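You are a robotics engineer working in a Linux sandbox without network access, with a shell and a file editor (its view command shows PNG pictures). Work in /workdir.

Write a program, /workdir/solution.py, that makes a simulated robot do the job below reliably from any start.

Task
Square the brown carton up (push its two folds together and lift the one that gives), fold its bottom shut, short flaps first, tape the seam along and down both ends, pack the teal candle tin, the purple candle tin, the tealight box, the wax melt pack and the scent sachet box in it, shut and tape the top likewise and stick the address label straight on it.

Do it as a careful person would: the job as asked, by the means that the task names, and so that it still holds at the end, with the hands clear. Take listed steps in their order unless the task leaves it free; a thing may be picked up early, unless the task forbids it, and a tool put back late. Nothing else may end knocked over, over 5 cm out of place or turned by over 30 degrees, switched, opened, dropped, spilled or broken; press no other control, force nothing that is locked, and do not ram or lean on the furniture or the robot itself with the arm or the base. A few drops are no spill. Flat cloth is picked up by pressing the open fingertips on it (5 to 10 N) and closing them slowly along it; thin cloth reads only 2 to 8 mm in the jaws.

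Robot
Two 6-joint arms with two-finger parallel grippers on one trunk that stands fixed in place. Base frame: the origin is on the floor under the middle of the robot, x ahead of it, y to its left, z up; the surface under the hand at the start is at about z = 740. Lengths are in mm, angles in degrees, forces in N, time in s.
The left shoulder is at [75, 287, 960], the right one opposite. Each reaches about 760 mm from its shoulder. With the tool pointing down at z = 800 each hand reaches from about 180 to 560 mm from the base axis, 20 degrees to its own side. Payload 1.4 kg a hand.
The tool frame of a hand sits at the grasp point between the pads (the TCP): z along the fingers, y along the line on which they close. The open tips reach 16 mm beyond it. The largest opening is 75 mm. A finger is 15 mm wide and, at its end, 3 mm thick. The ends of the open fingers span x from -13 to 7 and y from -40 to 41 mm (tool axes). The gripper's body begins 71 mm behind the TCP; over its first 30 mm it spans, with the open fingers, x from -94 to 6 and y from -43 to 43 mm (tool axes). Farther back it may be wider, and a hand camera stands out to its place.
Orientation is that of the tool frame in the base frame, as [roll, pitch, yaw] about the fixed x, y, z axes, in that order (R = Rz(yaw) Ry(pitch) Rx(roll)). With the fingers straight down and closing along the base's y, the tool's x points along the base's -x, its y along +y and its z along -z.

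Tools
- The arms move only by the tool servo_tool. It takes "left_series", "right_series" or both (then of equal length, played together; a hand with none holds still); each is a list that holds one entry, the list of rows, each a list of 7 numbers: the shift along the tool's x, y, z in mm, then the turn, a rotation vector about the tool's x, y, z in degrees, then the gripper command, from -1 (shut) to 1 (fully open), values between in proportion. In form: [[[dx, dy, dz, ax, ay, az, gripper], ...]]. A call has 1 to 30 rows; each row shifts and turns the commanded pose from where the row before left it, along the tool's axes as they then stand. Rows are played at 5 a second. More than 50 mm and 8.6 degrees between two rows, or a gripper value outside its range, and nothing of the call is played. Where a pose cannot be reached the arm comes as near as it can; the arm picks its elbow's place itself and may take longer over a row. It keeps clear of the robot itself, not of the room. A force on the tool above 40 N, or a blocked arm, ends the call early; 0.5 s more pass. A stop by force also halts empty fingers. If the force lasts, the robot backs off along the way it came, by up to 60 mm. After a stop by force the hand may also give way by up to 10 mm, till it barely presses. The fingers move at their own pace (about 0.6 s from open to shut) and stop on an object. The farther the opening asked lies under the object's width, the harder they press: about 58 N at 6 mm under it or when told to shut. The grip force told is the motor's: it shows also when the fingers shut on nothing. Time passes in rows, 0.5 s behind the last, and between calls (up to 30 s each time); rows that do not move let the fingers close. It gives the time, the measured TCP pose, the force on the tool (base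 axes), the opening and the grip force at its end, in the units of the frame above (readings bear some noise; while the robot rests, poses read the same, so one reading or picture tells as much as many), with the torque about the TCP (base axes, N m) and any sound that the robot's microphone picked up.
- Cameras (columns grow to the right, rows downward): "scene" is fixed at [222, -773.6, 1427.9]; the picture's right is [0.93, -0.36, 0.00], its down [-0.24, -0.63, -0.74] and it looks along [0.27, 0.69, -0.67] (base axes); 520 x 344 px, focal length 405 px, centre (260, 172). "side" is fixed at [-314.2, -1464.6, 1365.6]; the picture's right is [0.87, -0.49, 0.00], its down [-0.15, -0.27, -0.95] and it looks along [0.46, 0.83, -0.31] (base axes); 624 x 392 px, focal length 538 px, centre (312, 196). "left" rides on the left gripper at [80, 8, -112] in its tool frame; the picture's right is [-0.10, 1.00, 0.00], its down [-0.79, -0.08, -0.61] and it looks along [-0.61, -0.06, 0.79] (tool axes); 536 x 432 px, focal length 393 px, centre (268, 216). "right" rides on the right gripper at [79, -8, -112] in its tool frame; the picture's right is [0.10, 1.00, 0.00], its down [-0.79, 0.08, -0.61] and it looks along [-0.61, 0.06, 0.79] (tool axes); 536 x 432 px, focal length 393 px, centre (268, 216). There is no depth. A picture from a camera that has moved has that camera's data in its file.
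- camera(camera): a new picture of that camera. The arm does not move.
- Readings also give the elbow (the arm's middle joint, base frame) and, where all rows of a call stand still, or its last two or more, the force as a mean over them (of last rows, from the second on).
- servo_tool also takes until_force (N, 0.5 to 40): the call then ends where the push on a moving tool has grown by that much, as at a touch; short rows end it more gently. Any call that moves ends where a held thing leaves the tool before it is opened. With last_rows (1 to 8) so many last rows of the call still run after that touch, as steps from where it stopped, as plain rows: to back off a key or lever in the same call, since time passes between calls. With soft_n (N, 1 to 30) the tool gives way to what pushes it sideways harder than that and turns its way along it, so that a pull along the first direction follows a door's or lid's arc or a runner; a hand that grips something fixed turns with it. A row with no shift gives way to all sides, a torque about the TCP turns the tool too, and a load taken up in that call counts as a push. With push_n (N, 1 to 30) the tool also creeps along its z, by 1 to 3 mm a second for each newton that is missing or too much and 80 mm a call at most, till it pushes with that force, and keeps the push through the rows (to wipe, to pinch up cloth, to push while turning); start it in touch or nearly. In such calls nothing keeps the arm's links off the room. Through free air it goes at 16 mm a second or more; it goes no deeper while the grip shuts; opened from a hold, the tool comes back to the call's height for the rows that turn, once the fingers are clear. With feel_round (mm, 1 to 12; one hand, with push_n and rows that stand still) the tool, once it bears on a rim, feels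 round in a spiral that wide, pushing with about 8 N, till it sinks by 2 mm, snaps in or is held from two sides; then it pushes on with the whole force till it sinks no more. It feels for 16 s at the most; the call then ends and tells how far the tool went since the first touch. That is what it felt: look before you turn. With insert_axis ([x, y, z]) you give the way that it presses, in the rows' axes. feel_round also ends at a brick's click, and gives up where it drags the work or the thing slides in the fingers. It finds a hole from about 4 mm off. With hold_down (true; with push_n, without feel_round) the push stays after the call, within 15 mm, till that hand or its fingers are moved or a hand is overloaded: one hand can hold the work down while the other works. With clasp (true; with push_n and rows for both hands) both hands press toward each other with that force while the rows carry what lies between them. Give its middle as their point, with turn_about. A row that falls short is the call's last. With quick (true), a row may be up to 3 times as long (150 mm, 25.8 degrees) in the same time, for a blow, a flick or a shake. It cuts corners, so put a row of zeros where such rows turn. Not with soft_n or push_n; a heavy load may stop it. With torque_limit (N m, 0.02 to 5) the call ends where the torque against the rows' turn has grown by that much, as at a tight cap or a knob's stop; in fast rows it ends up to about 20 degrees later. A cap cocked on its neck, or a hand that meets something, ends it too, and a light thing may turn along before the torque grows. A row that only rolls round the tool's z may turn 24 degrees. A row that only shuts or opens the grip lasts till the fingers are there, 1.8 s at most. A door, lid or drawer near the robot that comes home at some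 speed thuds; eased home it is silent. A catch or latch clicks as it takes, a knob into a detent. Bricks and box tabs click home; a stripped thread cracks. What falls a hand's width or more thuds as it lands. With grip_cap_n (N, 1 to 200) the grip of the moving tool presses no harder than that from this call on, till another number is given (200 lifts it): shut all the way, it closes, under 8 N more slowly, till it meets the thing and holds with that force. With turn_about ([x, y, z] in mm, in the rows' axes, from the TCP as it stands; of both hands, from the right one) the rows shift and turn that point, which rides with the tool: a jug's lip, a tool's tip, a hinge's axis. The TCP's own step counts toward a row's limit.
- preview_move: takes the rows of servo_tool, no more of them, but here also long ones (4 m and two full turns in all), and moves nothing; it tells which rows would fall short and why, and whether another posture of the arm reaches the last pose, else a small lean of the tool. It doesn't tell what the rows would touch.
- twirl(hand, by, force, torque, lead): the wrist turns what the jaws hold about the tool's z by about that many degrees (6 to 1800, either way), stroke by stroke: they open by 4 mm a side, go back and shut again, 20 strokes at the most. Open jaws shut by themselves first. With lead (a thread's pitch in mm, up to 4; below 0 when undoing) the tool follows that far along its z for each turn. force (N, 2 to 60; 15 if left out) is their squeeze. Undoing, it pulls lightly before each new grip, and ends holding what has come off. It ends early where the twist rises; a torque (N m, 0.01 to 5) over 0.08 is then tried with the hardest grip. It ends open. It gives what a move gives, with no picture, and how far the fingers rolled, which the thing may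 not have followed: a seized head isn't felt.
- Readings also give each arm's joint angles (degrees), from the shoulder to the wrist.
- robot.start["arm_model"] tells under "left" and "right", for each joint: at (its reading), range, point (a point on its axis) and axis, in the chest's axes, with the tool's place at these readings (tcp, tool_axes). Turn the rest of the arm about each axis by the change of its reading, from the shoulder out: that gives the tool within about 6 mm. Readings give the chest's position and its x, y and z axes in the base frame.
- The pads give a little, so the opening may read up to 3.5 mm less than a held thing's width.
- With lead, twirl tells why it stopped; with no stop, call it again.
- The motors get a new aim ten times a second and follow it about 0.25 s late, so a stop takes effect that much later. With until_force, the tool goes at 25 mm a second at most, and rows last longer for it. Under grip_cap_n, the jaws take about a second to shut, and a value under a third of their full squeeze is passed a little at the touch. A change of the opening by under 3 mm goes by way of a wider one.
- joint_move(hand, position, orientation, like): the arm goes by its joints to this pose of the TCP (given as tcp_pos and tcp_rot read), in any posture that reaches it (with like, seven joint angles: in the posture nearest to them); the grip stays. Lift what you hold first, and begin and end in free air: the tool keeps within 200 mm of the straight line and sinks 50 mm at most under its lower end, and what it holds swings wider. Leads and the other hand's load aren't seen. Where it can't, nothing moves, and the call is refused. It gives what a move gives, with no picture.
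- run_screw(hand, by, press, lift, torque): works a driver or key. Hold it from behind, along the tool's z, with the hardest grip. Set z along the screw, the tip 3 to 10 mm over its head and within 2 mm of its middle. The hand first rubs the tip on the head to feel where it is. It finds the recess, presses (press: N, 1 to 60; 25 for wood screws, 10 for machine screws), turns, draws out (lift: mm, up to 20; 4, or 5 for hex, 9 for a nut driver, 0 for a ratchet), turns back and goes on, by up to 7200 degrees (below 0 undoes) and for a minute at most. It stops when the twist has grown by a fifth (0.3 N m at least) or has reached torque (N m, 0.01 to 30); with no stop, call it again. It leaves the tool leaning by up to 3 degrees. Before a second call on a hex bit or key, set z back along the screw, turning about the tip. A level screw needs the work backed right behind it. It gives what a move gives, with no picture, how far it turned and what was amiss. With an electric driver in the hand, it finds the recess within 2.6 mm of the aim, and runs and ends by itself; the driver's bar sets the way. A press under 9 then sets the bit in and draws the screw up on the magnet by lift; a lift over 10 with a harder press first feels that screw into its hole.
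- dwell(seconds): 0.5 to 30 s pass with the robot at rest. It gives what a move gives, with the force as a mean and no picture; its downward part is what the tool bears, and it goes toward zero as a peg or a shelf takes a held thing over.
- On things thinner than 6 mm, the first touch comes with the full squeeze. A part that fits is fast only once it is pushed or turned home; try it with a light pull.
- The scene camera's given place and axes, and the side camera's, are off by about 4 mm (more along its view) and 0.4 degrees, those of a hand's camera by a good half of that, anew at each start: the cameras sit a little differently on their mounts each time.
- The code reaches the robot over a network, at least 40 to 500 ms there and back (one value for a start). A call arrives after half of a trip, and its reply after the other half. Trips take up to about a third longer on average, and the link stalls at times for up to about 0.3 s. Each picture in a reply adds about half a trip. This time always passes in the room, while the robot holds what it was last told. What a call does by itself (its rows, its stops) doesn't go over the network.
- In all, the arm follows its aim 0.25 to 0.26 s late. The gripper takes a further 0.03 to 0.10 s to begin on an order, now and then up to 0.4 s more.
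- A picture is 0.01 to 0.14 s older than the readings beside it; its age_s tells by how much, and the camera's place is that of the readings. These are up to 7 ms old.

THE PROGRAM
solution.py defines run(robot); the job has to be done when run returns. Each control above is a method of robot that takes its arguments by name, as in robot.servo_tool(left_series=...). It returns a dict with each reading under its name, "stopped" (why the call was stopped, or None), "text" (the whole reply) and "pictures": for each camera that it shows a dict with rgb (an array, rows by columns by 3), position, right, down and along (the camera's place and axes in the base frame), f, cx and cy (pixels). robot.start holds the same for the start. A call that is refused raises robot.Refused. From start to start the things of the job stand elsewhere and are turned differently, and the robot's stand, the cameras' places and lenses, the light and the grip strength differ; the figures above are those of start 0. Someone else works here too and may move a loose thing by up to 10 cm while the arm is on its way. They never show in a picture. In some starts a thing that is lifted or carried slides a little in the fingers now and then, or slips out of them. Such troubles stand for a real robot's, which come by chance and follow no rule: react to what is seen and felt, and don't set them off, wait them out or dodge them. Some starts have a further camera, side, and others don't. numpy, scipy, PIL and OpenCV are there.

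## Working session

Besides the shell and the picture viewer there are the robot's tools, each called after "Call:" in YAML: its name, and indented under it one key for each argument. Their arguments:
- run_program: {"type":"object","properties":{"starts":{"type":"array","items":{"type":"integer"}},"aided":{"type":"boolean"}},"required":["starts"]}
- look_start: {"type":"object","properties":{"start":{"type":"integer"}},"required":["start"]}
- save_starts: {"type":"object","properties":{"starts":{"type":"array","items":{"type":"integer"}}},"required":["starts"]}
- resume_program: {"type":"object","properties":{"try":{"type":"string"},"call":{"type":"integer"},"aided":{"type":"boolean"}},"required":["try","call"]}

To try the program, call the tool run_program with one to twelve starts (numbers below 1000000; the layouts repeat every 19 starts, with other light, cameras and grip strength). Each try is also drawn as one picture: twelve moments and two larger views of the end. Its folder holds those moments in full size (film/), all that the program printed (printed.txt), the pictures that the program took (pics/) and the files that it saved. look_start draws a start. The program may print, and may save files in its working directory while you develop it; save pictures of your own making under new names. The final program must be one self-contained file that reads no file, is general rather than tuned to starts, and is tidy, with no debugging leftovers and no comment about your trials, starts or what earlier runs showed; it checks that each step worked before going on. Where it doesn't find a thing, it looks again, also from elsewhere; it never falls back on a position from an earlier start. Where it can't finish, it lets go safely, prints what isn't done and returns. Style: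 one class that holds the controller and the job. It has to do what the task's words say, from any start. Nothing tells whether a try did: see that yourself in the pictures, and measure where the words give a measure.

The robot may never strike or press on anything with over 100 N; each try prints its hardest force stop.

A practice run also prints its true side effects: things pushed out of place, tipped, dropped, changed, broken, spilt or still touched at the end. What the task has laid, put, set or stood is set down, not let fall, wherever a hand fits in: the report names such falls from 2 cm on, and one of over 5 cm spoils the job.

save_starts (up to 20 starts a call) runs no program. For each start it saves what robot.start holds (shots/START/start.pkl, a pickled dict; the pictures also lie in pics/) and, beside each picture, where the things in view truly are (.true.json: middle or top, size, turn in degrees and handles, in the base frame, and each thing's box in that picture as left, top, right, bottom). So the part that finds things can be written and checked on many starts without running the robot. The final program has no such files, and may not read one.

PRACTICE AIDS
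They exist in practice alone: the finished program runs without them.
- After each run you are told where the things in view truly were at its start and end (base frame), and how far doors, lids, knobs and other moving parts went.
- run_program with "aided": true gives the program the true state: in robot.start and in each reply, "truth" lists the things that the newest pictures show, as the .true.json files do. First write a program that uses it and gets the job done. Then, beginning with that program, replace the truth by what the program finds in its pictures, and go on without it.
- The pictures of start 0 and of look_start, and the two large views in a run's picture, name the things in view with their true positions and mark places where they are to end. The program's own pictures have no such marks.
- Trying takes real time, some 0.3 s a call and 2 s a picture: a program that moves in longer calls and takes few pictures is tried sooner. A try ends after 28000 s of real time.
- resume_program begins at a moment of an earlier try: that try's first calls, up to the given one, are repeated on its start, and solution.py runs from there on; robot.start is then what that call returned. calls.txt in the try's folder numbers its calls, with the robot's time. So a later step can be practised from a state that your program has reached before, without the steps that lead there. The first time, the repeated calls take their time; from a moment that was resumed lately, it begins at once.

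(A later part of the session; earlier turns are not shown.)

```bash
cd /workdir; cat src/e_square.py; cat tools/sq.py
```

```text
    # Making the carton up

    def free_places(self, name, needs, places, dislike=0):
        """These places, those in front that are near the first and keep some points on the table and clear of things."""
        spots = within(places.T[..., None], *needs)
        room = clearance(spots, 0, self.obstacles('table', name, *GOODS))
        overhang = self.front - np.where(needs[2] < 20, spots[..., 0], 999).min(1)
        cost = np.linalg.norm((places - places[0]) * (1, 1, 3), axis=1) + dislike
        return places[(cost + 12 * np.maximum(25 - room, 0) + 4 * np.maximum(overhang, 0)).argsort()]

    def lay_out(self):
        """Chooses the places for the work, for its end and for squaring the carton, and the zone that they take up."""
        turning = np.hstack([area((-80, 80), (-50, 50), 10), area((-100, 100), (-75, 140), 25),
                             area((-150, 150), (-100, 60), 40)])
        taping = np.hstack([turning, area((-220, -110), (-32, 32), 50), area((110, 200), (-32, 32), 40)])
        out = np.clip(self.front - 310, 0, 50)
        places = grid((400 + out, -160 + out, 0), [(390, 450), (-230, -110), (-1, 1)])
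        places[:, 2] += -56 + 0.06 * (places[:, 0] - 400) + 0.1 * np.minimum(places[:, 1] + 170, 0)
        self.work = self.free_places(CARTON, taping, places)[0]
        self.final = self.free_places(CARTON, taping, grid((435, -200, -64), [(425, 450), (-235, -175), (-67, -62)]))[0]
        gun = area((-170, 165), (-70, 65), 25)
        self.ready = self.free_places(GUN, gun, grid((max(400, self.front + 70), -600, 34),
                                                     [(350, 430), (-640, -570), (28, 40)]))[0]
        hands = area((-325, 280), (-40, 95), 20)
        self.flat = self.flat_place(hands)
        swept = [within(self.work, *turning), within(self.flat, *hands), within(self.places[GUN], *gun),
                 within(self.ready, *gun), within(self.work, *area((-30, 150), (140, 260), 0))]
        swept += [within(place, *area((-181, 181), (-125, 125), 0)) for place in self.between(self.flat, (0, 0.5, 1)).T]
        self.zone = cKDTree(np.vstack(swept)[:, :2])

    def flat_place(self, hands):
        """A place at which the hands have room to square the carton, with few of the goods at the points they pass."""
        places = grid((max(self.front + 100, 375), -215, -88), [(285, 435), (-320, -200), (-98, -78)], 6)
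        spots = within(places.T[..., None], *hands)
        dislike = 70 * cramped(places.T) + 70 * sum(clearance(spots, 0, self.blocks[name]) < 15 for name in GOODS)
        places = self.free_places(CARTON, area((-181, 181), (-60, 125), 10), places, dislike)
        stances = np.array([(yaw, pitch) * 2 for yaw in (-8, 0, 8) for pitch in (0, 12, 25)]).T[..., None]
        marks = [self.rate(self.opening(place)[0](*stances), self.obstacles('table', CARTON, *GOODS),
                           self.blocks['table'], 0).min(0).max() for place in places]
        return places[np.minimum(marks, 0.7).argmax()]

    def reshape(self, form, skew=0):
        """Takes note of the carton's form."""
        self.top = form[1]
        self.shapes[CARTON] = 'brown', [carton(*form, skew)]
        self.note(CARTON, self.places[CARTON])

    def on_carton(self, along, across, height):
        """A point given along the seam, across it and above the carton's upper creases."""
        return within(self.places[CARTON], along, across, self.top + height)

    def inspect(self, *forms):
        """Finds the squared carton. Tells which of these forms it has, and by how much its ends are off square."""
        last = self.places[CARTON]
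        self.blocks[CARTON] = [block(within(last, 0, 0, 0), rz(last[2]), (130, 130, 255))]
        for hand in HANDS:
            self.park(hand)
        scene = self.look('scene')
        for hand, stance in (('left', (-20, 35, 0)), ('right', (0, 30, 0)), ('left', (20, 20, 0))):
            views = [scene, self.peek(hand, within(last, 0, 0, 110), 500, stance)]
            self.park(hand)
            finds = []
            for form in forms:
                def shape(numbers):
                    return placed([carton(*form, numbers[3])], numbers)

                found = consensus([scene], 'brown', [carton(*form, 0)], self.behind)
                for guess in [last] + [place for _, place in found[:1]]:
                    guess = vec(*guess, 0)
                    for numbers in (fit(views, 'brown', shape, guess, (50, 30, 10, 4)),
                                    fit(views, 'brown', shape, fit([scene], 'brown', shape, guess), (15, 8, 4))):
                        finds.append((match(views, 'brown', shape(numbers))[0], form, numbers))
            agreed, form, (x, y, yaw, skew) = max(finds, key=lambda find: find[0])
            self.log('inspect', form, vec(x, y, yaw, skew).round(1), np.round([find[0] for find in finds], 2))
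            for view in views: cv2.imwrite(f's{view.call:03d}_{view.name}.jpg', __import__('aid').draw(view, [shape((x, y, yaw, skew))]))
            if agreed > 0.55:
                self.places[CARTON] = vec(x, y, last[2] + wrap(yaw - last[2], 180))
                self.reshape(form, skew)
                return form, skew
        raise Failed('the carton does not have the form that it should have')

    def stand_up(self, before, after):
        """Takes the lying carton by its upper near flap and stands it at the place of work, that end up."""
        tilts = vec(0, 0, 10, 20, 32, 44, 56, 68, 80, 90, 90, 90)
        turns = tilts + vec(18, 18, 8, 0, 0, 1, 2, 3, 3, 3, 3, 3)
        lifts = vec(0, 0, 0, 6, *[14] * 6, 3, 3)
        backs = vec(65, *[0] * 10, 75)
        shares = np.clip((tilts - 20) / 60, 0, 1)

        def frames():
            first, last = (vec(*within(place, 0, across, 0)[:2], place[2])
                           for place, across in ((self.places[CARTON], before[0] / 2), (self.work, -HALF_WIDE)))
            edges = first[:, None] + np.outer(last - first, shares)
            return within(edges, 0, 0, lifts), rz(edges[2]), rz(edges[2]) @ rx(-tilts)

        def make(along, pitch):
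            edge, level, tilted = frames()
            flap = level @ rx(90 - turns)
            rot = flap @ tool(0, pitch)
            pinch = edge + tilted @ vec(0, -after[1], 151) + along[..., None] * level[..., 0] + 52 * flap[..., 2]
            return {'left': (pinch - backs[:, None] * rot[..., 2], rot)}

        def touched():
            edge, _, tilted = frames()
            return [block(edge + tilted @ vec(0, 15 - before[0] / 2, 76), tilted, (107, before[0] / 2 - 15, 76))]

        path = spelled(make, self.approach(CARTON, make, [(-55, -10, 30), (10, 35, 55)],
                                           lambda: self.obstacles(CARTON), touched, OPEN))['left']
        self.move('left', path[1], step=15)
        self.set_grip('left', 0, rest=2, grip_cap_n=200)
        self.log('pinched', self.width('left'))
        if self.width('left') > 1:
            self.move('left', *path[2:10], step=20)
            self.settle('left', path[9])
            self.log('up')
            self.move('left', path[10], step=5)
            self.log('down')
            self.note(CARTON, self.work)
        self.set_grip('left', 50)
        self.shift('left', -75 * self.aim['left'][1][:, 2], step=20)

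    def turn_over(self, before, after):
        """Tips the carton a quarter turn away from the robot. Tells by how much its ends are off square then."""
        for _ in range(4):
            if after == LYING:
                self.shove(self.work, (-55, 90), (before[0], after[0]))
            else:
                self.stand_up(before, after)
            form, skew = self.inspect(after, before)
            if form == after:
                return skew
        raise Failed('the carton could not be turned over')

    def true_up(self, skew):
        """Turns the standing carton's right end by its flap till the walls stay square. The left hand backs it."""
        farthest = -64 if skew > 0 else 2
        skews = np.concatenate([[skew], np.linspace(skew, farthest, 7), [farthest / 2, 0, 0]])
        heights, gaps = vec(102, 42, *[44] * 7, 42, 102), vec(35, 10, 6, 4, 2, 0, -2, -2, 2, 6, 35)
        front = -HALF_WIDE * cos(skews)

        def places():
            yaws = self.places[CARTON][2] + 0.5 * np.minimum(skews, 0) * (skew > 0)
            return *within((*self.on_carton(-30, front[0], 0)[:2], yaws), 30, -front, 0).T[:2], yaws

        def make(aside, pitch, *stance):
            ends = places()[2] + 90 - skews
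            pinch = within(places(), HALF_LONG, 0, self.top + heights) + aside[..., None] * rz(ends)[..., 0]
            return {'left': at_tip(within(places(), -30, front - gaps, self.top - 10), tool(*stance)),
                    'right': (pinch, tool(ends, pitch))}

        def touched():
            return [block(within(places(), 0, front, 126), rz(places()[2]), (170, 2, 126))]

        ranges = [(-30, 0, 10), (-10, 35, 50), (-100, -45, 40), (5, 30, 65), (-10, 35, 70)]
        paths = spelled(make, self.approach(CARTON, make, ranges, lambda: self.obstacles(CARTON), touched, 0))
        self.set_grip('right', 56)
        self.play({hand: path[1:2] for hand, path in paths.items()}, step=15)
        self.set_grip('right', 0, rest=2, grip_cap_n=200)
        self.log('pinched', self.width('right'))
        self.play({hand: path[2:8] for hand, path in paths.items()}, step=15)
        self.log('bent')
        self.wait(2)
        self.play({hand: path[8:10] for hand, path in paths.items()}, step=15)
        self.log('back')
        self.set_grip('right', 56)
        self.play({hand: path[10:] for hand, path in paths.items()}, step=20)

    def feel_level(self, poses):
        """Lowers hands to these poses and on till they touch. Returns how much higher that is."""
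        self.play({hand: [shifted(pose, 9 * UP)] for hand, pose in poses.items()}, step=15)
        met = self.feel(dict.fromkeys(poses, -3 * UP), 9, 2)
        return {hand: (met[hand] - tip_of(pose))[2] if met else 0.0 for hand, pose in poses.items()}

    def between(self, goal, shares):
        """The x, y and yaw of places on the carton's way to a goal."""
        return self.places[CARTON][:, None] + np.outer(goal - self.places[CARTON], shares)

    def drag(self, goal):
        """Presses fingertips on the flat carton and draws it to a place. Near there, both hands turn it."""
        way = goal - self.places[CARTON]
        shares, heights = vec(0, 0, 0, 0.15, 0.4, 0.7, 1, 1, 1), vec(70, *[9] * 7, 70)
        if abs(way[2]) > 3 and np.linalg.norm(way[:2]) < 70:
            ranges = {'left': [(-160, -120, -90), (-45, 0, 45), (-110, -55, -20), (5, 30, 60)],
                      'right': [(60, 110, 160), (-45, 0, 45), (-50, 0, 90), (-10, 10, 50)]}
        else:
            ranges = {'right': [(-110, 0, 110), (-70, 0, 70), (-90, 0, 90), (-10, 10, 40)]}

        def make(*numbers):
            places = self.between(goal, shares)
            return {hand: at_tip(within(places, *numbers[4 * k:4 * k + 2], heights),
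                                 tool(places[2] - goal[2] + numbers[4 * k + 2], numbers[4 * k + 3]))
                    for k, hand in enumerate(ranges)}

        paths = spelled(make, self.approach(CARTON, make, sum(ranges.values(), []),
                                            lambda: self.obstacles('table', CARTON), lambda: [],
                                            OPEN if len(ranges) == 1 else 0))
        levels = self.feel_level({hand: path[1] for hand, path in paths.items()})
        lag = self.follow({hand: [shifted(pose, levels[hand] * UP) for pose in path[2:8]]
                           for hand, path in paths.items()}, 8, 12 / len(paths))
        self.log('dragged', len(paths), round(lag))
        self.play({hand: [shifted(self.pose(hand), 3 * UP), shifted(self.pose(hand), 15 * UP), path[8]]
                   for hand, path in paths.items()}, step=15)
        self.note(CARTON, goal)

    def shove(self, goal, clasp, spans=(0, 0)):
        """Clasps the squared carton at its ends and takes it to a place.

        clasp is a point on the ends: across the carton and over the table. With spans, which tell how far it
        spans across before and after, it is tipped over its far edge on the way.
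        """
        angles = vec(0, 0, 0, 15, 30, 45, 57, 68, 79, 90, 90, 90)
        shares = np.minimum(angles / (0.7 * heading(vec(clasp[1], spans[0] / 2 - clasp[0])) if spans[0] else 79), 1)
        out = HALF_LONG + vec(40, 20, *[3] * 8, 30, 45)
        rise = vec(70, 0, 0, 0, 0, 0, -1, -2, -3, -3, 0, 60) if spans[0] else vec(70, 0, 0, *[4] * 6, 1, 1, 60)
        angles *= spans[0] > 0

        def make(*stances):
            places = self.between(goal, shares)
            near = clasp[0] - spans[0] / 2
            across = near * cos(angles) + clasp[1] * sin(angles) + spans[0] / 2 - shares * sum(spans) / 2
            height = clasp[1] * cos(angles) - near * sin(angles) + rise + 1.5
            return {hand: at_tip(within(places, -SIDE[hand] * out, across + 5 * (angles == 90), height),
                                 rz(places[2] + 90) @ rx(-SIDE[hand] * stances[3 * k])
                                 @ tool(*stances[3 * k + 1:3 * k + 3])) for k, hand in enumerate(HANDS)}

        def touched():
            places, height = self.between(goal, shares), self.shapes[CARTON][1][0][:, 2].max() + spans[0] / 2
            return [block(within(places, 0, 0, 0), rz(places[2]), (HALF_LONG, 150, height)), *self.blocks['table']]

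        paths = spelled(make, self.approach(CARTON, make, [(30, 38, 65), (-30, 0, 30), (-20, 0, 35)] * 2,
                                            lambda: self.obstacles('table', CARTON), touched, 0))
        along = rz(self.between(goal, shares)[2])[..., 0]
        self.play({hand: paths[hand][1:2] for hand in HANDS}, step=15)
        met = self.feel({hand: 5 * SIDE[hand] * along[0] for hand in HANDS}, 8, 3.5)
        if not met:
            self.play({hand: paths[hand][1::-1] for hand in HANDS}, step=15)
            return
        offsets = {hand: (met[hand] - tip_of(paths[hand][2])) @ along[0] for hand in HANDS}
        self.log('met', __import__('dev').f1(offsets.values()))
        spare = (offsets['right'] - offsets['left']) / 2
        aims = {}
        for hand in HANDS:
            shifts = offsets[hand] * (1 - shares) - SIDE[hand] * spare * shares
            paths[hand] = [shifted(pose, shift * way) for pose, shift, way in zip(paths[hand], shifts, along)]
            aims[hand] = [pushing(hand, pose, SIDE[hand] * 5.0 * way + 0.4 * UP)
                          for pose, way in zip(paths[hand], along)]
        self.play({hand: aims[hand][2:10] for hand in HANDS}, step=12)
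        self.log('shoved', round(self.span() - 2 * HALF_LONG, 1))
        self.play({hand: paths[hand][9:] for hand in HANDS}, step=15)
        self.log('released')
        self.note(CARTON, goal)

    def span(self):
        return np.linalg.norm(self.tip('left') - self.tip('right'))

    def squeeze(self, left, right, force, down=2.0):
        """Pushes the fingertips toward each other from these poses, the left ones also down on the table."""
        line = tip_of(right) - tip_of(left)
        line *= force / np.linalg.norm(line)
        return self.play({'left': [pushing('left', left, line - down * UP)],
                          'right': [pushing('right', right, -line)]}, step=12)

    def opening(self, place=None, ends=(0, 0)):
        """The maker of the paths that square the carton, and its ranges. ends tells how far its folds are off."""
        rolls = {'left': np.interp(OPENING, (45, 100, 112), (-28, -45, -58)),
                 'right': np.interp(OPENING, (15, 50, 80, 100, 112), (33, 5, 0, -15, -35))}
        rolls['left'][12:] = -30
        rolls['right'][12:] = -35
        beyond = np.interp(OPENING, (15, 50, 80, 100, 105), (0, 7, 7, 14, 20))
        beyond[12:] = 15
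        left = np.array([[-196, 70], [-196, 2]] + [[-186, 3]] * 10 + [[-300, 90]] * 7)
        right = np.stack([29 + 150 * cos(OPENING), 7 + 150 * sin(OPENING)], -1)
        right[:2] = (198, 70), (198, 2)

        def make(*stances):
            flat = self.places[CARTON] if place is None else place
            paths = {}
            for k, (hand, tips) in enumerate((('left', left), ('right', right))):
                rot = rz(flat[2] + 90) @ rx(rolls[hand]) @ tool(*stances[2 * k:2 * k + 2])
                tips = within(flat, tips[:, 0] + ends[k], 0, tips[:, 1])
                paths[hand] = at_tip(tips + (hand == 'right') * beyond[:, None] * rot[..., 2], rot)
            return paths

        return make, [(-12, 0, 12), (-5, 0, 30)] * 2

    def square(self, hardest):
        """Pushes the flat carton's folds together, lifts the right one and leads it over till the walls stay square.

        The fingertips meet the folds with their edges, which lets the folds turn. Returns whether the carton opened.
        """
        make, ranges = self.opening()
        numbers = self.approach(CARTON, make, ranges, lambda: self.obstacles('table', CARTON),
                                lambda: self.blocks['table'], 0)
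        paths = spelled(make, numbers)
        place = self.places[CARTON]
        along = rz(place[2])[:, 0]
        levels = self.feel_level({hand: paths[hand][1] for hand in HANDS})
        self.log('levels', __import__('dev').f1(levels.values()))
        stop = shifted(paths['left'][1], levels['left'] * UP)
        fold = shifted(paths['right'][1], (levels['right'] + 4) * UP)
        self.move('left', pushing('left', stop, -3 * UP))
        self.move('right', shifted(fold, 6 * UP), fold)
        met = self.feel({'right': -5 * along}, 12, 5)
        if not met:
            self.play({hand: paths[hand][1::-1] for hand in HANDS}, step=15)
            return False
        met = met['right']
        self.log('met', met)
        ends = (self.tip('left') - within(place, -184, 0, 0)) @ along, (met - within(place, 184, 0, 0)) @ along
        fold = shifted(fold, (met - tip_of(fold)) @ along * along)
        self.settle('right', shifted(fold, 7 * along))
        self.move('right', shifted(fold, -2 * along))
        lifted = shifted(fold, 25 * UP)
        for pose, force in ((fold, 4), (fold, 7), (lifted, 7), *((lifted, f) for f in range(10, hardest, 3)), (lifted, 12)):
            self.squeeze(stop, pose, force)
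        shut = self.span()
        paths = spelled(self.opening(place, ends)[0], numbers)
        for k in range(2, 10):
            self.squeeze(paths['left'][k], paths['right'][k], np.interp(OPENING[k], (20, 45, 70), (13, 9, 5)), 3)
            if OPENING[k] == 45 and self.span() > shut - 12:
                self.squeeze(stop, fold, 4)
                self.play({hand: paths[hand][1::-1] for hand in HANDS}, step=15)
                return False
        for k in (10, 11):
            self.play({'left': [paths['left'][k]], 'right': [pushing('right', paths['right'][k], -2 * along - 2.5 * UP)]},
                      step=12)
        pos, rot = paths['left'][11]
        self.play({'left': [(pos - 52 * along + 15 * UP, rot), paths['left'][12]],
                   'right': [pushing('right', paths['right'][k], -along - 4 * UP) for k in (11, 12)]}, step=20)
        self.move('right', *[pushing('right', pose, -3 * UP) for pose in paths['right'][13:16]], step=10)
        self.log('over')
        self.wait(2)
        self.move('right', *paths['right'][16:], step=12)
        self.shift('right', 40 * UP + 30 * along)
        self.log('squared')
        self.places[CARTON] = vec(*within(place, ends[0] - 60, 0, 0)[:2], place[2])
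        self.reshape(TUBE)
        return True
from aid import *
def prep(self,up=4):
    make, ranges = self.opening()
    numbers = self.approach(CARTON, make, ranges, lambda: self.obstacles('table', CARTON), lambda: self.blocks['table'], 0)
    paths = spelled(make, numbers); place = self.places[CARTON]; along = rz(place[2])[:, 0]
    levels = self.feel_level({hand: paths[hand][1] for hand in HANDS})
    stop = shifted(paths['left'][1], levels['left'] * UP); fold = shifted(paths['right'][1], (levels['right'] + up) * UP)
    self.move('left', pushing('left', stop, -3 * UP)); self.move('right', shifted(fold, 6 * UP), fold)
    met = self.feel({'right': -5 * along}, 12, 5)['right']
    fold = shifted(fold, (met - tip_of(fold)) @ along * along)
    self.settle('right', shifted(fold, 7 * along)); self.move('right', shifted(fold, -2 * along))
    return stop,fold,along,numbers
def trial(p,stop,fold,along,rows):
    axis=np.cross(UP,along)
    for f,dl,dr,lift,down in rows:
        R=lambda a:Rotation.from_rotvec(axis*a,degrees=True).as_matrix()
        l=at_tip(tip_of(stop),R(dl)@stop[1]); r=at_tip(tip_of(fold)+lift*UP,R(dr)@fold[1])
        p.squeeze(l,r,f,down)
        W=[t for t in p.seen if t['name'].endswith(' wall') and 'now' in t]
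        a=[round(180-t['now'] if 'back' in t['name'] else t['now'],1) for t in W][:1]
        print(p.calls,(f,dl,dr,lift,down),'ang',a,'span',round(p.span(),1),'L',f0(p.tip('left')-tip_of(stop)),f0(p.force('left')),'R',f0(p.tip('right')-tip_of(fold)),'lean',*[round(np.degrees(np.arcsin(p.pose(h)[1][:,2]@along))) for h in HANDS])
        if a and a[0]>8: return True
def ang(p):
    W=[t for t in p.seen if t['name'].endswith(' wall') and 'now' in t]
    return [round(180-t['now'] if 'back' in t['name'] else t['now'],1) for t in W][0]
def scan(p,stop,fold,along,rows):
    axis=np.cross(UP,along); R=lambda a:Rotation.from_rotvec(axis*a,degrees=True).as_matrix()
    for hr,dl,dr,hl,down in rows:
        l=at_tip(tip_of(stop)+hl*UP,R(dl)@stop[1]); r=at_tip(tip_of(fold)+hr*UP,R(dr)@fold[1])
        p.play({'left':[pushing('left',shifted(l,-5*along),-down/2*UP)],'right':[shifted(r,7*along)]},step=12)
        p.settle('right',shifted(r,7*along)); p.play({'left':[pushing('left',l,-down/2*UP)],'right':[shifted(r,-2*along)]})
        p.squeeze(l,r,4,down); z=[(p.tip('left')-tip_of(stop))[2],(p.tip('right')-tip_of(fold))[2]]; p.squeeze(l,r,8,down); o=[]
        for f in (8,13,17,21,25):
            p.squeeze(l,shifted(r,25*UP),f,down); o.append((ang(p),round(p.span())))
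            if o[-1][0]>2.5: break
        print(p.calls,(hr,dl,dr,hl,down),'z',f1(z),*[f'{a}/{s}' for a,s in o],'L',f0(p.tip('left')-tip_of(stop)),'R',f0(p.tip('right')-tip_of(fold)))
        p.squeeze(l,shifted(r,25*UP),6,down); p.squeeze(l,r,3,down)
        p.play({'left':[shifted(l,-5*along)],'right':[shifted(r,7*along)]},step=12)
        if ang(p)>4: print('open',ang(p)); return
```

```bash
cd /workdir; cat src/c_survey.py src/h_job.py
```

```text
    # Sight

    def look(self, camera):
        """A new view of a camera: its picture in hue, saturation and brightness, and what the robot hides in it."""
        picture = self.robot.camera(camera=camera)['pictures'][camera]
        view = SimpleNamespace(
            name=camera, focus=picture['f'], centre=vec(picture['cx'], picture['cy']) - 0.5, patches={},
            stated=(vec(*picture['position']), np.array([picture[key] for key in ('right', 'down', 'along')]).T),
            tool=self.reading(camera) if camera in HANDS else None)
        view.camera = true_camera(view, self.error[camera])
        rgb = cv2.GaussianBlur(np.float32(picture['rgb']), (0, 0), 0.7)
        height, width = rgb.shape[:2]
        spots = cast(view, np.stack(np.meshgrid(np.arange(0, width, 4), np.arange(0, height, 4)), -1), TABLE)
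        coarse = rgb[::4, ::4]
        table = ((np.abs(spots - (480, -130, TABLE)) < (220, 520, 1)).all(-1) & (np.abs(coarse.max(-1) - 160) < 75)
                 & (coarse.min(-1) > 0.75 * coarse.max(-1)))
        greys = self.grey.setdefault(camera, [])
        if table.mean() > 0.1 or not greys:
            greys.append(np.median(coarse[table], 0) if table.any() else vec(150, 150, 150))
        view.hsv = cv2.cvtColor(np.float32(rgb / np.median(greys, 0)), cv2.COLOR_RGB2HSV)
        hidden, near = np.zeros((2, height, width), np.uint8)
        for hand in HANDS:
            centres, radii = hull(hand, self.joints(hand), self.width(hand))
            depths = ((centres - view.camera[0]) @ view.camera[1])[:, 2]
            for pixel, depth, radius in zip(np.round(project(view, centres)).astype(int), depths, radii):
                if depth > radius + 15:
                    cv2.circle(near, pixel.tolist(), int(view.focus * (radius + 18) / depth), 1, -1)
                    if radius > 25 and hand != camera:
                        cv2.circle(hidden, pixel.tolist(), int(view.focus * (radius + 8) / depth), 1, -1)
        hidden |= cv2.morphologyEx(near & coloured(view, 'black'), cv2.MORPH_OPEN, np.ones((5, 5)))
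        view.clear = ndimage.distance_transform_cdt(np.pad(hidden == 0, 1))[1:-1, 1:-1]
        return view

    def calibrate(self, views):
        """Finds the things, and the errors of arms and cameras that make all views agree on their places."""
        sights = []
        for name, (colour, parts) in self.shapes.items():
            found = consensus(views, colour, parts, self.behind)
            if found:
                self.places[name] = found[0][1]
                sights += [(view, name, rim(view, colour, placed(parts, place), 5)) for view, place in found]
        self.adjust(views, sights)
        sights = []
        for name, place in self.places.items():
            colour, parts = self.shapes[name]
            for view in views:
                agreed, share = match([view], colour, placed(parts, place))
                if agreed > 0.5 and share > 0.2:
                    sights.append((view, name, rim(view, colour, placed(parts, place), 3)))
        self.adjust(views, sights)

    def adjust(self, views, sights):
        """Refines errors and places so that each (view, thing, rim) fits."""
        values = {**self.error, **self.places}
        ends = np.cumsum([len(value) for value in values.values()])
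        spans = {name: slice(end - len(values[name]), end) for name, end in zip(values, ends)}
        known = {}

        def residuals(numbers):
            keys = [(k, *numbers[spans[view.name]], *numbers[spans[name]]) for k, (view, name, _) in enumerate(sights)]
            for key, (view, name, pixels) in zip(keys, sights):
                if key not in known:
                    view.camera = true_camera(view, numbers[spans[view.name]])
                    known[key] = misfit(view, pixels[::len(pixels) // 40 + 1],
                                        placed(self.shapes[name][1], numbers[spans[name]]))
            return np.concatenate([known[key] for key in keys])

        places = np.concatenate(list(self.places.values()))
        spread = np.concatenate([ARM_SPREAD, ARM_SPREAD, SCENE_SPREAD]) / 10
        numbers = refine(residuals, np.concatenate(list(values.values())), np.concatenate([0 * spread, places]),
                         np.concatenate([spread, np.full(len(places), 20)]), 7)
        for name, span in spans.items():
            (self.error if name in self.error else self.places)[name] = numbers[span]
        for view in views:
            view.camera = true_camera(view, self.error[view.name])

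    def peek(self, hand, target, distance=380, stance=(0, 15, 0)):
        """Takes a hand to where its camera sees a point, and looks. The stance's yaw counts from the arm's heading."""
        toward = heading(target - vec(60, 300 * SIDE[hand], 0))

        def make(yaw, pitch, roll, away):
            rot = tool(toward + yaw, pitch, roll)
            return {hand: (target - rot @ CAMERA - away[..., None] * (rot @ SIGHT), rot)}

        ranges = [(value - span, value, value + span) for value, span in zip((*stance, distance), (50, 35, 35, 130))]
        numbers, mark = self.plan(make, ranges, self.obstacles())
        if mark > 0.4:
            self.gather({hand: spelled(make, numbers)[hand][0]}, self.grip[hand])
        return self.look(hand)

    def park(self, hand):
        home = vec(90, 570 * SIDE[hand], 980), tool(80 * SIDE[hand])
        if apart(self.aim[hand], home)[0] > 5:
            self.travel(hand, home)

    def note(self, name, place):
        """Takes note of where a thing lies."""
        self.places[name] = place = np.array(place, float)
        rot = rz(place[2])
        self.blocks[name] = [block(rot @ (part.min(0) + part.max(0)) / 2 + vec(*place[:2], TABLE), rot,
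                                   np.ptp(part, axis=0) / 2) for part in BULK.get(name, self.shapes[name][1])]

    def find_poster(self, views):
        """Finds the poster by the bright edge of its foot."""
        x, y, yaw = np.meshgrid(np.arange(540, 880, 7), np.arange(-450, -60, 20), np.arange(-15, 16, 3))
        rots = rz(yaw.reshape(-1, 1))
        feet = np.stack([x.ravel(), y.ravel(), np.full(x.size, TABLE)], -1)
        lines = feet[:, None] + np.linspace(-210, 210, 22)[:, None] * rots[..., 1]
        best = brightening(views, lines, 9 * rots[..., 0]).argmax()
        foot, board = feet[best], rots[best, 0] @ ry(18)
        self.behind = foot[0] + 50
        self.blocks['poster'] = [block(foot + board @ vec(75, 0, 130), board, (80, 230, 190))]
        self.blocks['decor'] = [block(foot + vec(200, 0, 0), np.eye(3), (80, 1200, 130)),
                                block(foot + vec(260, 0, 0), np.eye(3), (50, 1200, 600))]

    def find_edges(self, views):
        """Finds the table's front and left edges."""
        spots = np.array([self.places[name][:2] for name in GOODS])
        xs, ys = np.arange(120, spots[:, 0].min() - 20, 4), np.arange(spots[:, 1].max() + 60, 700, 4)
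        lines = np.stack(np.meshgrid(xs, np.linspace(-650, 300, 60), TABLE, indexing='ij'), -1)[:, :, 0]
        steps = brightening(views, lines, vec(5, 0, 0))
        self.front = xs[steps > 0.6 * steps.max()].max() if steps.max() > 0 else xs[-1]
        view = self.peek('left', vec(self.front + 170, ys[0] + 110, TABLE), 450)
        self.park('left')
        lines = np.stack(np.meshgrid(self.front + np.linspace(20, 350, 60), ys, TABLE), -1)[:, :, 0]
        steps = np.abs(brightening([view], lines, vec(0, -5, 0)))
        self.left_edge = ys[steps >= 0.6 * steps.max()].min()
        self.log('edge', self.left_edge, steps.max().round(3), np.median(steps).round(3))

    def survey(self):
        """Finds all things and calibrates arms and cameras on them."""
        self.blocks['unknown'] = [block((500, 0, TABLE), np.eye(3), (400, 900, 85)),
                                  block((800, -200, TABLE), np.eye(3), (220, 600, 340))]
        for hand in HANDS:
            self.park(hand)
        views = [self.look('scene')]
        self.find_poster(views)
        seen = {name: consensus(views, *shape, self.behind) for name, shape in self.shapes.items()}
        seen = {name: vec(*found[0][1][:2], TABLE) for name, found in seen.items() if found}
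        goods = np.median([seen[name] for name in GOODS if name in seen] + [vec(self.behind - 300, 120, TABLE)], 0)
        middle = seen.get(CARTON, vec(self.behind - 320, -260, TABLE))
        right = seen.get(GUN, vec(self.behind - 250, -570, TABLE))
        between = (goods + middle) / 2
        for hand, looks in (('left', ((goods, (0, 10, 0)), (goods, (75, 0, 0)), (goods, (-70, 5, 0)),
                                      (goods, (20, 20, 35)), (between, (-10, 15, -30)), (between, (30, 30, 0)))),
                            ('right', ((right, (0, 15, 0)), (middle, (-70, 0, 0)), (middle, (10, 10, 30)),
                                       (between, (70, 5, 0)), (goods, (0, 35, 0)), (between, (-20, 15, -30))))):
            views += [self.peek(hand, target, stance=stance) for target, stance in looks]
            self.park(hand)
        self.calibrate(views)
        self.find_poster(views)
        for name in self.shapes:
            if name not in self.places:
                self.seek(name)
        self.find_edges(views)
        del self.blocks['unknown']
        self.places[CARTON][2] = wrap(self.places[CARTON][2] + 90, 180) - 90
        self.places[LABEL][2] = wrap(self.places[LABEL][2], 180)
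        for name, place in self.places.items():
            self.note(name, place)

    def spot(self, name, views, needed=0.62):
        """Takes note of a thing if the views show it, be it near its last place or elsewhere."""
        colour, parts = self.shapes[name]
        last = self.places.get(name)
        for guess in ([] if last is None else [last]) + [None]:
            if guess is None:
                found = consensus(views, colour, parts, self.behind)
                if not found:
                    return False
                guess = found[0][1]
            place = fit(views, colour, lambda place: placed(parts, place), guess, (18, 8, 4))
            marks = [match([view], colour, placed(parts, place)) for view in views]
            if any(agreed > needed and share > 0.25 for agreed, share in marks):
                if name != GUN and last is not None:
                    place[2] = last[2] + wrap(place[2] - last[2], 180)
                self.note(name, place)
                return True
        return False

    def approach(self, name, make, ranges, solid, touched, width, cameras=('scene',)):
        """Plans paths at a thing, takes the hands to their beginnings and looks whether it is still there.

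        solid and touched are functions that give the blocks. Returns the numbers for make.
        """
        sure = name == CARTON and self.holding
        for _ in range(5):
            before = self.places[name]
            numbers, mark = self.plan(make, ranges, solid(), touched(), width)
            if mark < -0.6:
                raise Failed(f'there is no room for the hands at the {name}')
            self.gather({hand: path[0] for hand, path in spelled(make, numbers).items()}, width)
            if sure:
                return numbers
            if not self.spot(name, [self.look(camera) for camera in cameras]):
                self.seek(name)
                sure = np.abs(self.places[name] - before).max() < 15
            elif np.abs(self.places[name] - before).max() < 15:
                return numbers
        raise Failed(f'the {name} does not stay in its place')

    def seek(self, name):
        """Looks for a thing from one lookout after the other, the nearest to its last place first."""
        last = self.places.get(name, vec(450, -570 if name == GUN else 100))[:2]
        for hand, target in sorted(LOOKOUTS, key=lambda lookout: np.linalg.norm(lookout[1] - last)):
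            if self.held[hand] is None:
                view = self.peek(hand, vec(*target, TABLE), 450)
                for free in HANDS:
                    if self.held[free] is None:
                        self.park(free)
                if self.spot(name, [view, self.look('scene')]):
                    return
        raise Failed(f'the {name} is not to be found')

    # The job

    def locate(self):
        """Takes the hands out of the way and finds the carton."""
        for hand in HANDS:
            self.park(hand)
        if not self.spot(CARTON, [self.look('scene')]):
            self.seek(CARTON)

    def bring(self, goal, height=0):
        """Takes the carton to a place, unless it is there. A squared one is clasped at this height."""
        for tries in range(5):
            self.locate()
            if (np.abs(self.places[CARTON] - goal) < vec(12, 15, 3) * (1 + tries / 2)).all():
                return
            if height:
                self.shove(goal, (0, height))
            else:
                self.drag(goal)
        raise Failed('the carton could not be brought to its place')

    def prepare(self):
        self.survey()
        self.lay_out()
        self.log('layout', self.front, self.flat, self.work, self.final, self.places[CARTON], self.places[LABEL], self.places[GUN])

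    def square_up(self):
        self.clear_zone()
        for hardest in (25, 31, 31, 37):
            self.bring(self.flat)
            if self.square(hardest):
                return
        raise Failed('the carton does not open')

    def upend(self):
        if cramped(self.flat):
            self.bring(self.work, 15)
        skew = self.turn_over(TUBE, UPENDED)
        for _ in range(4):
            if abs(skew) < 8:
                return
            self.true_up(skew)
            skew = self.inspect(UPENDED)[1]
        raise Failed('the carton does not stay square')

    def seal(self, place):
        for _ in range(4):
            self.bring_gun(self.ready)
            self.bring(place, 0.55 * self.top)
            try:
                self.tape()
            except Slipped:
                self.regain_gun()
                continue
            if self.taped() or True:
                return
        raise Failed('the tape does not cover the seam')

    def right_way_up(self):
        self.turn_over((153, 177, 90), LYING)
        self.turn_over(LYING, UPRIGHT)

    def tidy_up(self):
        self.bring_gun(self.gun_home)
        for hand in HANDS:
            self.park(hand)

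    def work_through(self, first=0):
        steps = [('survey', self.prepare), ('square', self.square_up), ('upend', self.upend),
                 ('shut', self.shut_bottom), ('tape', lambda: self.seal(self.work)), ('upright', self.right_way_up),
                 *((name.split()[0], lambda name=name: self.pack(name)) for name in GOODS),
                 ('shut2', self.shut_top), ('tape2', lambda: self.seal(self.final)),
                 ('label', self.stick_label), ('gun', self.tidy_up)]
        for name, step in steps[first:]:
            step()
            self.save(name)
```

```bash
cd /workdir; cat src/f_carton.py
```

```text
    # Flaps

    def folding(self, short, starts, ends, radii, asides, stances=STANCES, offset=0):
        """Takes the free hands to two opposite flaps. Returns their paths for folding them and for letting them go.

        For the left and the right flap there are the angles from and to which it goes and the finger's distance
        from its crease. asides is the range for where along the creases the hands push, the left one with an offset.
        """
        shares = np.concatenate([[0, 0], np.linspace(0, 1, 9), [0.8, 0.62, 0.45]])
        gaps = vec(35, 20, *[4] * 10, 12, 30)
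        angles = np.array([start + (end - start) * shares for start, end in zip(starts, ends)])

        def make(aside, *stances):
            paths = {}
            for k, hand in enumerate(HANDS):
                outward = rz(self.places[CARTON][2] + 90 * short + 90 * SIDE[hand])
                flap = outward @ ry(-angles[k])
                hinge = self.on_carton(0, 0, -4 * short) + outward[:, 0] * (HALF_LONG if short else HALF_WIDE)
                tips = hinge + radii[k] * flap[..., 2] + gaps[:, None] * flap[..., 0]
                tips[0] += (100 - radii[k]) * UP
                lean = outward @ ry(stances[6 + k] * (0.5 - shares) * (ends[k] > starts[k])) @ outward.T
                paths[hand] = at_tip(tips + (SIDE[hand] * aside[..., None] + offset * (k == 0)) * outward[:, 1],
                                     lean @ tool(*stances[3 * k:3 * k + 3]))
            return {hand: path for hand, path in paths.items() if hand not in self.holding}

        def touched():
            return standing_blocks(self.places[CARTON], self.top,
                                   *((tuple(angles), 0) if short else (90, tuple(angles[::-1]))))

        self.blocks[CARTON] = standing_blocks(self.places[CARTON], self.top,
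                                              *((starts, 0) if short else (90, starts[::-1])))
        return spelled(make, self.approach(CARTON, make, [asides, *stances] + [(-20, 10, 70)] * 2,
                                           lambda: self.obstacles(CARTON), touched, None))

    def fold(self, paths):
        """Folds flaps along their paths."""
        self.play({hand: path[1:3] for hand, path in paths.items()}, step=15)
        lag = self.follow({hand: path[3:11] for hand, path in paths.items()}, 14)
        self.log('held', round(lag))

    def let_go(self, paths):
        self.play({hand: path[10:] + path[:1] for hand, path in paths.items()}, step=12)
        self.holding -= set(paths)
        self.log('let go')

    def shut_bottom(self):
        """Folds the short flaps far in and holds them, so that they spring back to level, and then the long ones.

        The left hand is open at first: its two fingers keep the loose walls square.
        """
        yaw = self.places[CARTON][2]
        self.grip.update(left=OPEN, right=0)
        paths = self.folding(True, (0, 0), (152, 165), (48, 48), (-15, 0, 15),
                             [(yaw - 1, yaw, yaw + 1), (0, 25, 60), (-1, 0, 1), *STANCES[3:]])
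        self.fold(paths)
        self.wait(15)
        self.let_go(paths)
        self.grip['left'] = 0
        self.fold_long((90, 0), (55, 18), (50, 0))
        self.fold_long((0, 90), (-6, 55), 50)

    def fold_long(self, ends, radii, folded):
        """Folds one long flap while the other hand backs the carton. Then the long flaps are folded this far."""
        paths = self.folding(False, (0, 0), ends, radii, (-30, 10, 45))
        self.fold(paths)
        self.wait(8)
        self.let_go(paths)
        self.reshape((153, self.top, folded))

    def shut_top(self):
        """Folds the flaps over the goods.

        These leave the left short flap no room to be bent far in, so it is held till the near long flap is on it.
        The hand that holds it has its other finger behind the far wall, which backs the carton.
        """
        yaw = self.places[CARTON][2]
        self.grip.update(left=60, right=0)
        short = self.folding(True, (0, 0), (100, 155), (36, 48), (-29, -28, -27),
                             [(yaw - 1, yaw, yaw + 1), (50, 65, 85), (-1, 0, 1), *STANCES[3:]], -30)
        self.fold(short)
        self.wait(15)
        self.holding.add('left')
        self.let_go({'right': short.pop('right')})
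        near = self.folding(False, (0, 0), (0, 90), (0, 58), (35, 60, 80))
        self.fold(near)
        self.wait(8)
        self.let_go(near)
        self.let_go(short)
        self.reshape((153, self.top, (0, 50)))
        self.grip['left'] = 0
        self.fold_long((90, 0), (55, -6), 50)

    # The tape gun

    def gun_pose(self, place, mount, height=0):
        """The pose in which a hand holds the gun that lies at a place.

        The mount tells where on the handle the hand grips, and its yaw and pitch against the gun.
        """
        along, yaw, pitch = mount
        return within(place, along, GUN_GRIP[1], GUN_HEIGHT + height), tool(place[2] + yaw, pitch)

    def take_gun(self, mounts, goal=None):
        """Takes the gun with a mount from these ranges, so that it can be laid down at the goal."""
        def make(*mount):
            places = np.repeat([self.places[GUN], self.places[GUN] if goal is None else goal], 2, 0).T
            return {'right': self.gun_pose(places, mount, vec(70, 0, 0, 60))}

        self.mount = self.approach(GUN, make, mounts, lambda: self.obstacles('table', GUN),
                                   lambda: self.blocks['table'], 52, ['right'])
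        if self.gun_home is None:
            self.gun_home = self.places[GUN]
        self.settle('right', self.gun_pose(self.places[GUN], self.mount, 50))
        self.move('right', self.gun_pose(self.places[GUN], self.mount), step=15)
        self.set_grip('right', 0, rest=2, grip_cap_n=200)
        self.log('gun', self.width('right'))
        grip, rot = vec(self.mount[0], *GUN_GRIP[1:]), tool(*self.mount[1:])
        self.held['right'] = np.column_stack([(GUN_BALLS[:, :3] - grip) @ rot, GUN_BALLS[:, 3]])
        self.weight['right'] = (GUN_CENTRE - grip) @ rot
        del self.blocks[GUN]
        self.shift('right', 30 * UP, step=15)

    def lay_gun(self, place):
        """Lays the gun down at a place."""
        down = self.gun_pose(place, self.mount)
        self.settle_over('right', down, 30)
        self.move('right', down, step=10)
        self.held['right'] = self.weight['right'] = None
        self.move('right', down)
        self.set_grip('right', 52)
        self.shift('right', 70 * UP, step=20)
        self.note(GUN, place)

    def regain_gun(self):
        """Finds the gun again after the hand has lost its hold on it, and lets go of the carton."""
        if self.held['right'] is not None and self.width('right') > 5:
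            self.lay_gun(self.places[GUN])
        self.held['right'] = self.weight['right'] = None
        self.holding.clear()
        for hand in HANDS:
            self.free(hand)
        self.seek(GUN)

    def bring_gun(self, goal):
        """Lays the gun at a place, unless it is there."""
        for tries in range(5):
            way = goal - self.places[GUN]
            if np.linalg.norm(way[:2]) < 22 + 5 * tries and abs(wrap(way[2])) < 5 + 2 * tries:
                return
            try:
                self.take_gun([(-125, -42, -41), (-1, 0, 1), (-10, 5, 52)], goal)
                self.lay_gun(goal)
                if not self.spot(GUN, [self.look('right')]):
                    self.seek(GUN)
            except Slipped:
                self.regain_gun()
        raise Failed('the tape gun could not be laid in its place')

    def taping(self, along, height, lean, push=0, press=0):
        """The aim that has the gun's roller at this point of the seam, where it exerts these forces."""
        yaw = self.places[CARTON][2]
        rot = gun_rotation(yaw, lean) @ tool(*self.mount[1:])
        roller = self.on_carton(along, 0, height)
        pose = roller - rot @ self.roller, rot
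        return loaded('right', pose, (roller, rz(yaw) @ vec(push, 0, -press))) if push or press else pose

    def align_roller(self):
        """Finds with the left camera where the roller truly is, by the tape that runs round it."""
        self.roller = (ROLLER - GUN_GRIP) @ tool(*self.mount[1:])
        self.travel('right', self.taping(150, 25, 0))
        for _ in range(3):
            self.settle('right', self.taping(145, 20, 0))
            view = self.look('left')
            pos, rot = self.pose('right')
            spots = points(*np.meshgrid(np.arange(-35, 6, 5), -12, np.arange(-70, 71), indexing='ij'))[:, 0]
            spots = pos + (self.roller + spots @ tool(*self.mount[1:])) @ rot.T
            taped = np.nan_to_num(sample(view, coloured(view, 'tape'), spots), nan=0.4).mean(0)
            marks = np.convolve(taped, [-1] * 10 + [1] * 48 + [-1] * 10, 'same')
            off = marks.argmax() - 70.5
            self.log('roller', off, marks.max().round(1))
            if marks.max() < 15:
                raise Slipped
            self.roller += vec(0, 0, off) @ tool(*self.mount[1:])
            if abs(off) < 4:
                return

    def roll(self, *aim):
        """Leads the roller to an aim of taping and steers it back to the seam. Returns where it has got to."""
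        if self.move('right', self.taping(*aim), step=8):
            raise Failed('the tape gun was stopped')
        axes = rz(self.places[CARTON][2])
        pos, rot = self.pose('right')
        along, across, height = (pos + rot @ self.roller - self.on_carton(0, 0, 0)) @ axes
        self.sag['right'] -= 0.4 * np.clip(across, -5, 5) * axes[:, 1]
        self.log('roll', vec(*aim).round(1), vec(along, across, height).round(), self.force('right') @ axes, self.state.get('heard', '')[:8])
        return along, height

    def heard(self, sound):
        return sound in self.state.get('heard', '')

    def hold_flaps(self):
        """Presses both long flaps down with the left hand's open fingers."""
        def make(pitch, along):
            return {'left': at_tip(self.on_carton(along, 0, vec(75, 20, 3)), tool(self.places[CARTON][2], pitch))}

        numbers = self.approach(CARTON, make, [(37, 40, 43), (-65, -60, -50)], lambda: self.obstacles(CARTON),
                                lambda: [], OPEN)
        above, low, down = spelled(make, numbers)['left']
        self.settle('left', above)
        self.move('left', low, step=10)
        self.set_grip('left', 50)
        self.move('left', pushing('left', down, -6 * UP), pushing('left', down, -19 * UP), step=5)
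        self.holding.add('left')
        self.reshape((153, self.top, 90))
        self.find_seam()
        self.log('down')
        return down

    def find_seam(self):
        """Corrects the carton's place by the line that the left camera sees between the pressed flaps."""
        view = self.look('left')
        along, across = np.arange(-90, 91, 6), np.arange(-30, 30.1, 0.5)
        shade = sample(view, view.hsv[..., 2], self.on_carton(along[:, None], across, CARD))
        lines = np.minimum(np.nan_to_num(np.abs(shade / ndimage.median_filter(shade, (1, 21)) - 1)), 0.15)
        middles, slopes = np.meshgrid(np.arange(-20, 20.1, 0.5), np.arange(-0.1, 0.101, 0.005))
        columns = np.round(2 * (middles[..., None] + slopes[..., None] * along - across[0])).astype(int)
        marks = lines[np.arange(len(along)), columns].mean(-1)
        middle, slope = middles.flat[marks.argmax()], slopes.flat[marks.argmax()]
        self.log('seam', middle, np.degrees(slope).round(1), marks.max().round(3), np.median(marks).round(3))
        if marks.max() > 3 * np.median(marks):
            self.note(CARTON, vec(*self.on_carton(0, middle, 0)[:2], self.places[CARTON][2] + np.degrees(slope)))

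    def hold_aside(self, down):
        """Takes the left hand out of the gun's way, to press on the carton beside the seam."""
        path = [self.taping(*row) for row in filled(TAPING, 2)]

        def make(along, *stance):
            pos, rot = at_tip(self.on_carton(along, 60, 3 + np.zeros(len(path))), tool(*stance))
            return {'left': (pos, rot), 'right': tuple(np.array(parts) + 0 * like for parts, like
                                                       in zip(zip(*path), (pos, rot)))}

        numbers, _ = self.plan(make, [(-85, -20, 50), (-110, -35, 30), (0, 25, 60), (-75, -30, 10)],
                               self.obstacles(CARTON), self.blocks[CARTON], 0)
        aside = spelled(make, numbers)['left'][0]
        back = -rz(self.places[CARTON][2])[:, 0]
        self.move('left', down, shifted(down, 22 * UP + 5 * back), shifted(down, 42 * UP + 30 * back), step=10)
        self.gather({'left': shifted(aside, 30 * UP)})
        self.move('left', aside, pushing('left', aside, -18 * UP), step=8)
        return aside

    def tape_up(self):
        """Lays the tape up the right end and over its edge. Returns the height at which the roller runs on the top.

        The push is eased at the edge, where the soft arm would else shoot on over the top.
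        """
        low = max(-68, 43 - self.top)
        self.settle('right', self.taping(145, low, 0), step=15)
        self.roll(125, low, 0, -1)
        wall = self.roll(120, low, 0, -2.5)[0]
        for height in (low, -44, -21):
            self.roll(wall - 3, height, 0, -5.5)
        for height in (-21, *range(-10, 35, 4)):
            along, level = self.roll(wall, height, 0, -2.3)
            if along < wall - 14:
                break
        level = self.roll(along, level, 3, 0, 6)[1]
        for lift in (0, 4, 8):
            along, height = self.roll(45, level + lift, 12, 0, 6.5)
            if along < 65:
                return height
        raise Failed('the tape gun did not get over the edge')

    def tape_down(self, level):
        """Lays the tape along the top and down the left end, and tilts the gun till its blade cuts it."""
        for along, _, lean in filled(TAPING[:4], 2)[1:]:
            level = self.roll(along, level, lean, 0, 6.5)[1]
        for along in range(-91, -135, -4):
            wall, height = self.roll(along, level, lean, 0, 6.5)
            if height < level - 14:
                break
        push = 5.5
        for height in np.linspace(height, level - min(85, self.top - 27), 4):
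            wall = self.roll(wall, height, lean, push)[0]
            push += 0.8 * (not self.heard('rip'))
        for lean in range(56, 15, -6):
            self.roll(wall, height, lean, push)
            if self.heard('snap'):
                break
        self.move('right', self.taping(wall - 30, height + 10, 45), step=12)

    def tape(self):
        """Tapes the seam and both its ends, while the left hand holds the carton."""
        down = self.hold_flaps()
        self.take_gun([(-43, -42, -41), (179, 180, 181), (-16, -15, -14)])
        self.align_roller()
        level = self.tape_up()
        self.holding.add('right')
        aside = self.hold_aside(down)
        self.tape_down(level)
        self.move('left', aside, shifted(aside, 40 * UP), step=15)
        self.holding.clear()
        self.log('taped')
        self.park('left')
        self.lay_gun(self.places[GUN])

    def taped(self):
        """Tells whether the tape's stronger colour shows all along the seam and down both ends."""
        self.locate()
        across, depths = np.arange(-57, 58, 3), np.arange(12, 37, 4)[:, None]
        right = self.peek('right', self.on_carton(HALF_LONG, 0, -20), 330, (100, 20, 0))
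        left = self.peek('left', self.on_carton(-HALF_LONG, 0, -20), 330, (0, 35, 0))
        self.park('left')
        scene = self.look('scene')
        contrasts = []
        for spots, views in ((self.on_carton(np.arange(-90, 91, 15)[:, None], across, CARD), (scene, right, left)),
                             (self.on_carton(HALF_LONG, across, -depths), (scene, right)),
                             (self.on_carton(-HALF_LONG, across, -depths), (left,))):
            strengths = np.ma.masked_invalid([sample(view, view.hsv[..., 1], spots) for view in views])
            contrast = strengths[..., abs(across) < 16].mean(-1) - strengths[..., abs(across) > 35].mean(-1)
            contrasts.append(contrast.max(0).filled(1))
        self.log('tape contrast', *[str(np.int32(100 * contrast)) for contrast in contrasts])
        return np.concatenate(contrasts).min() > 0.05
```

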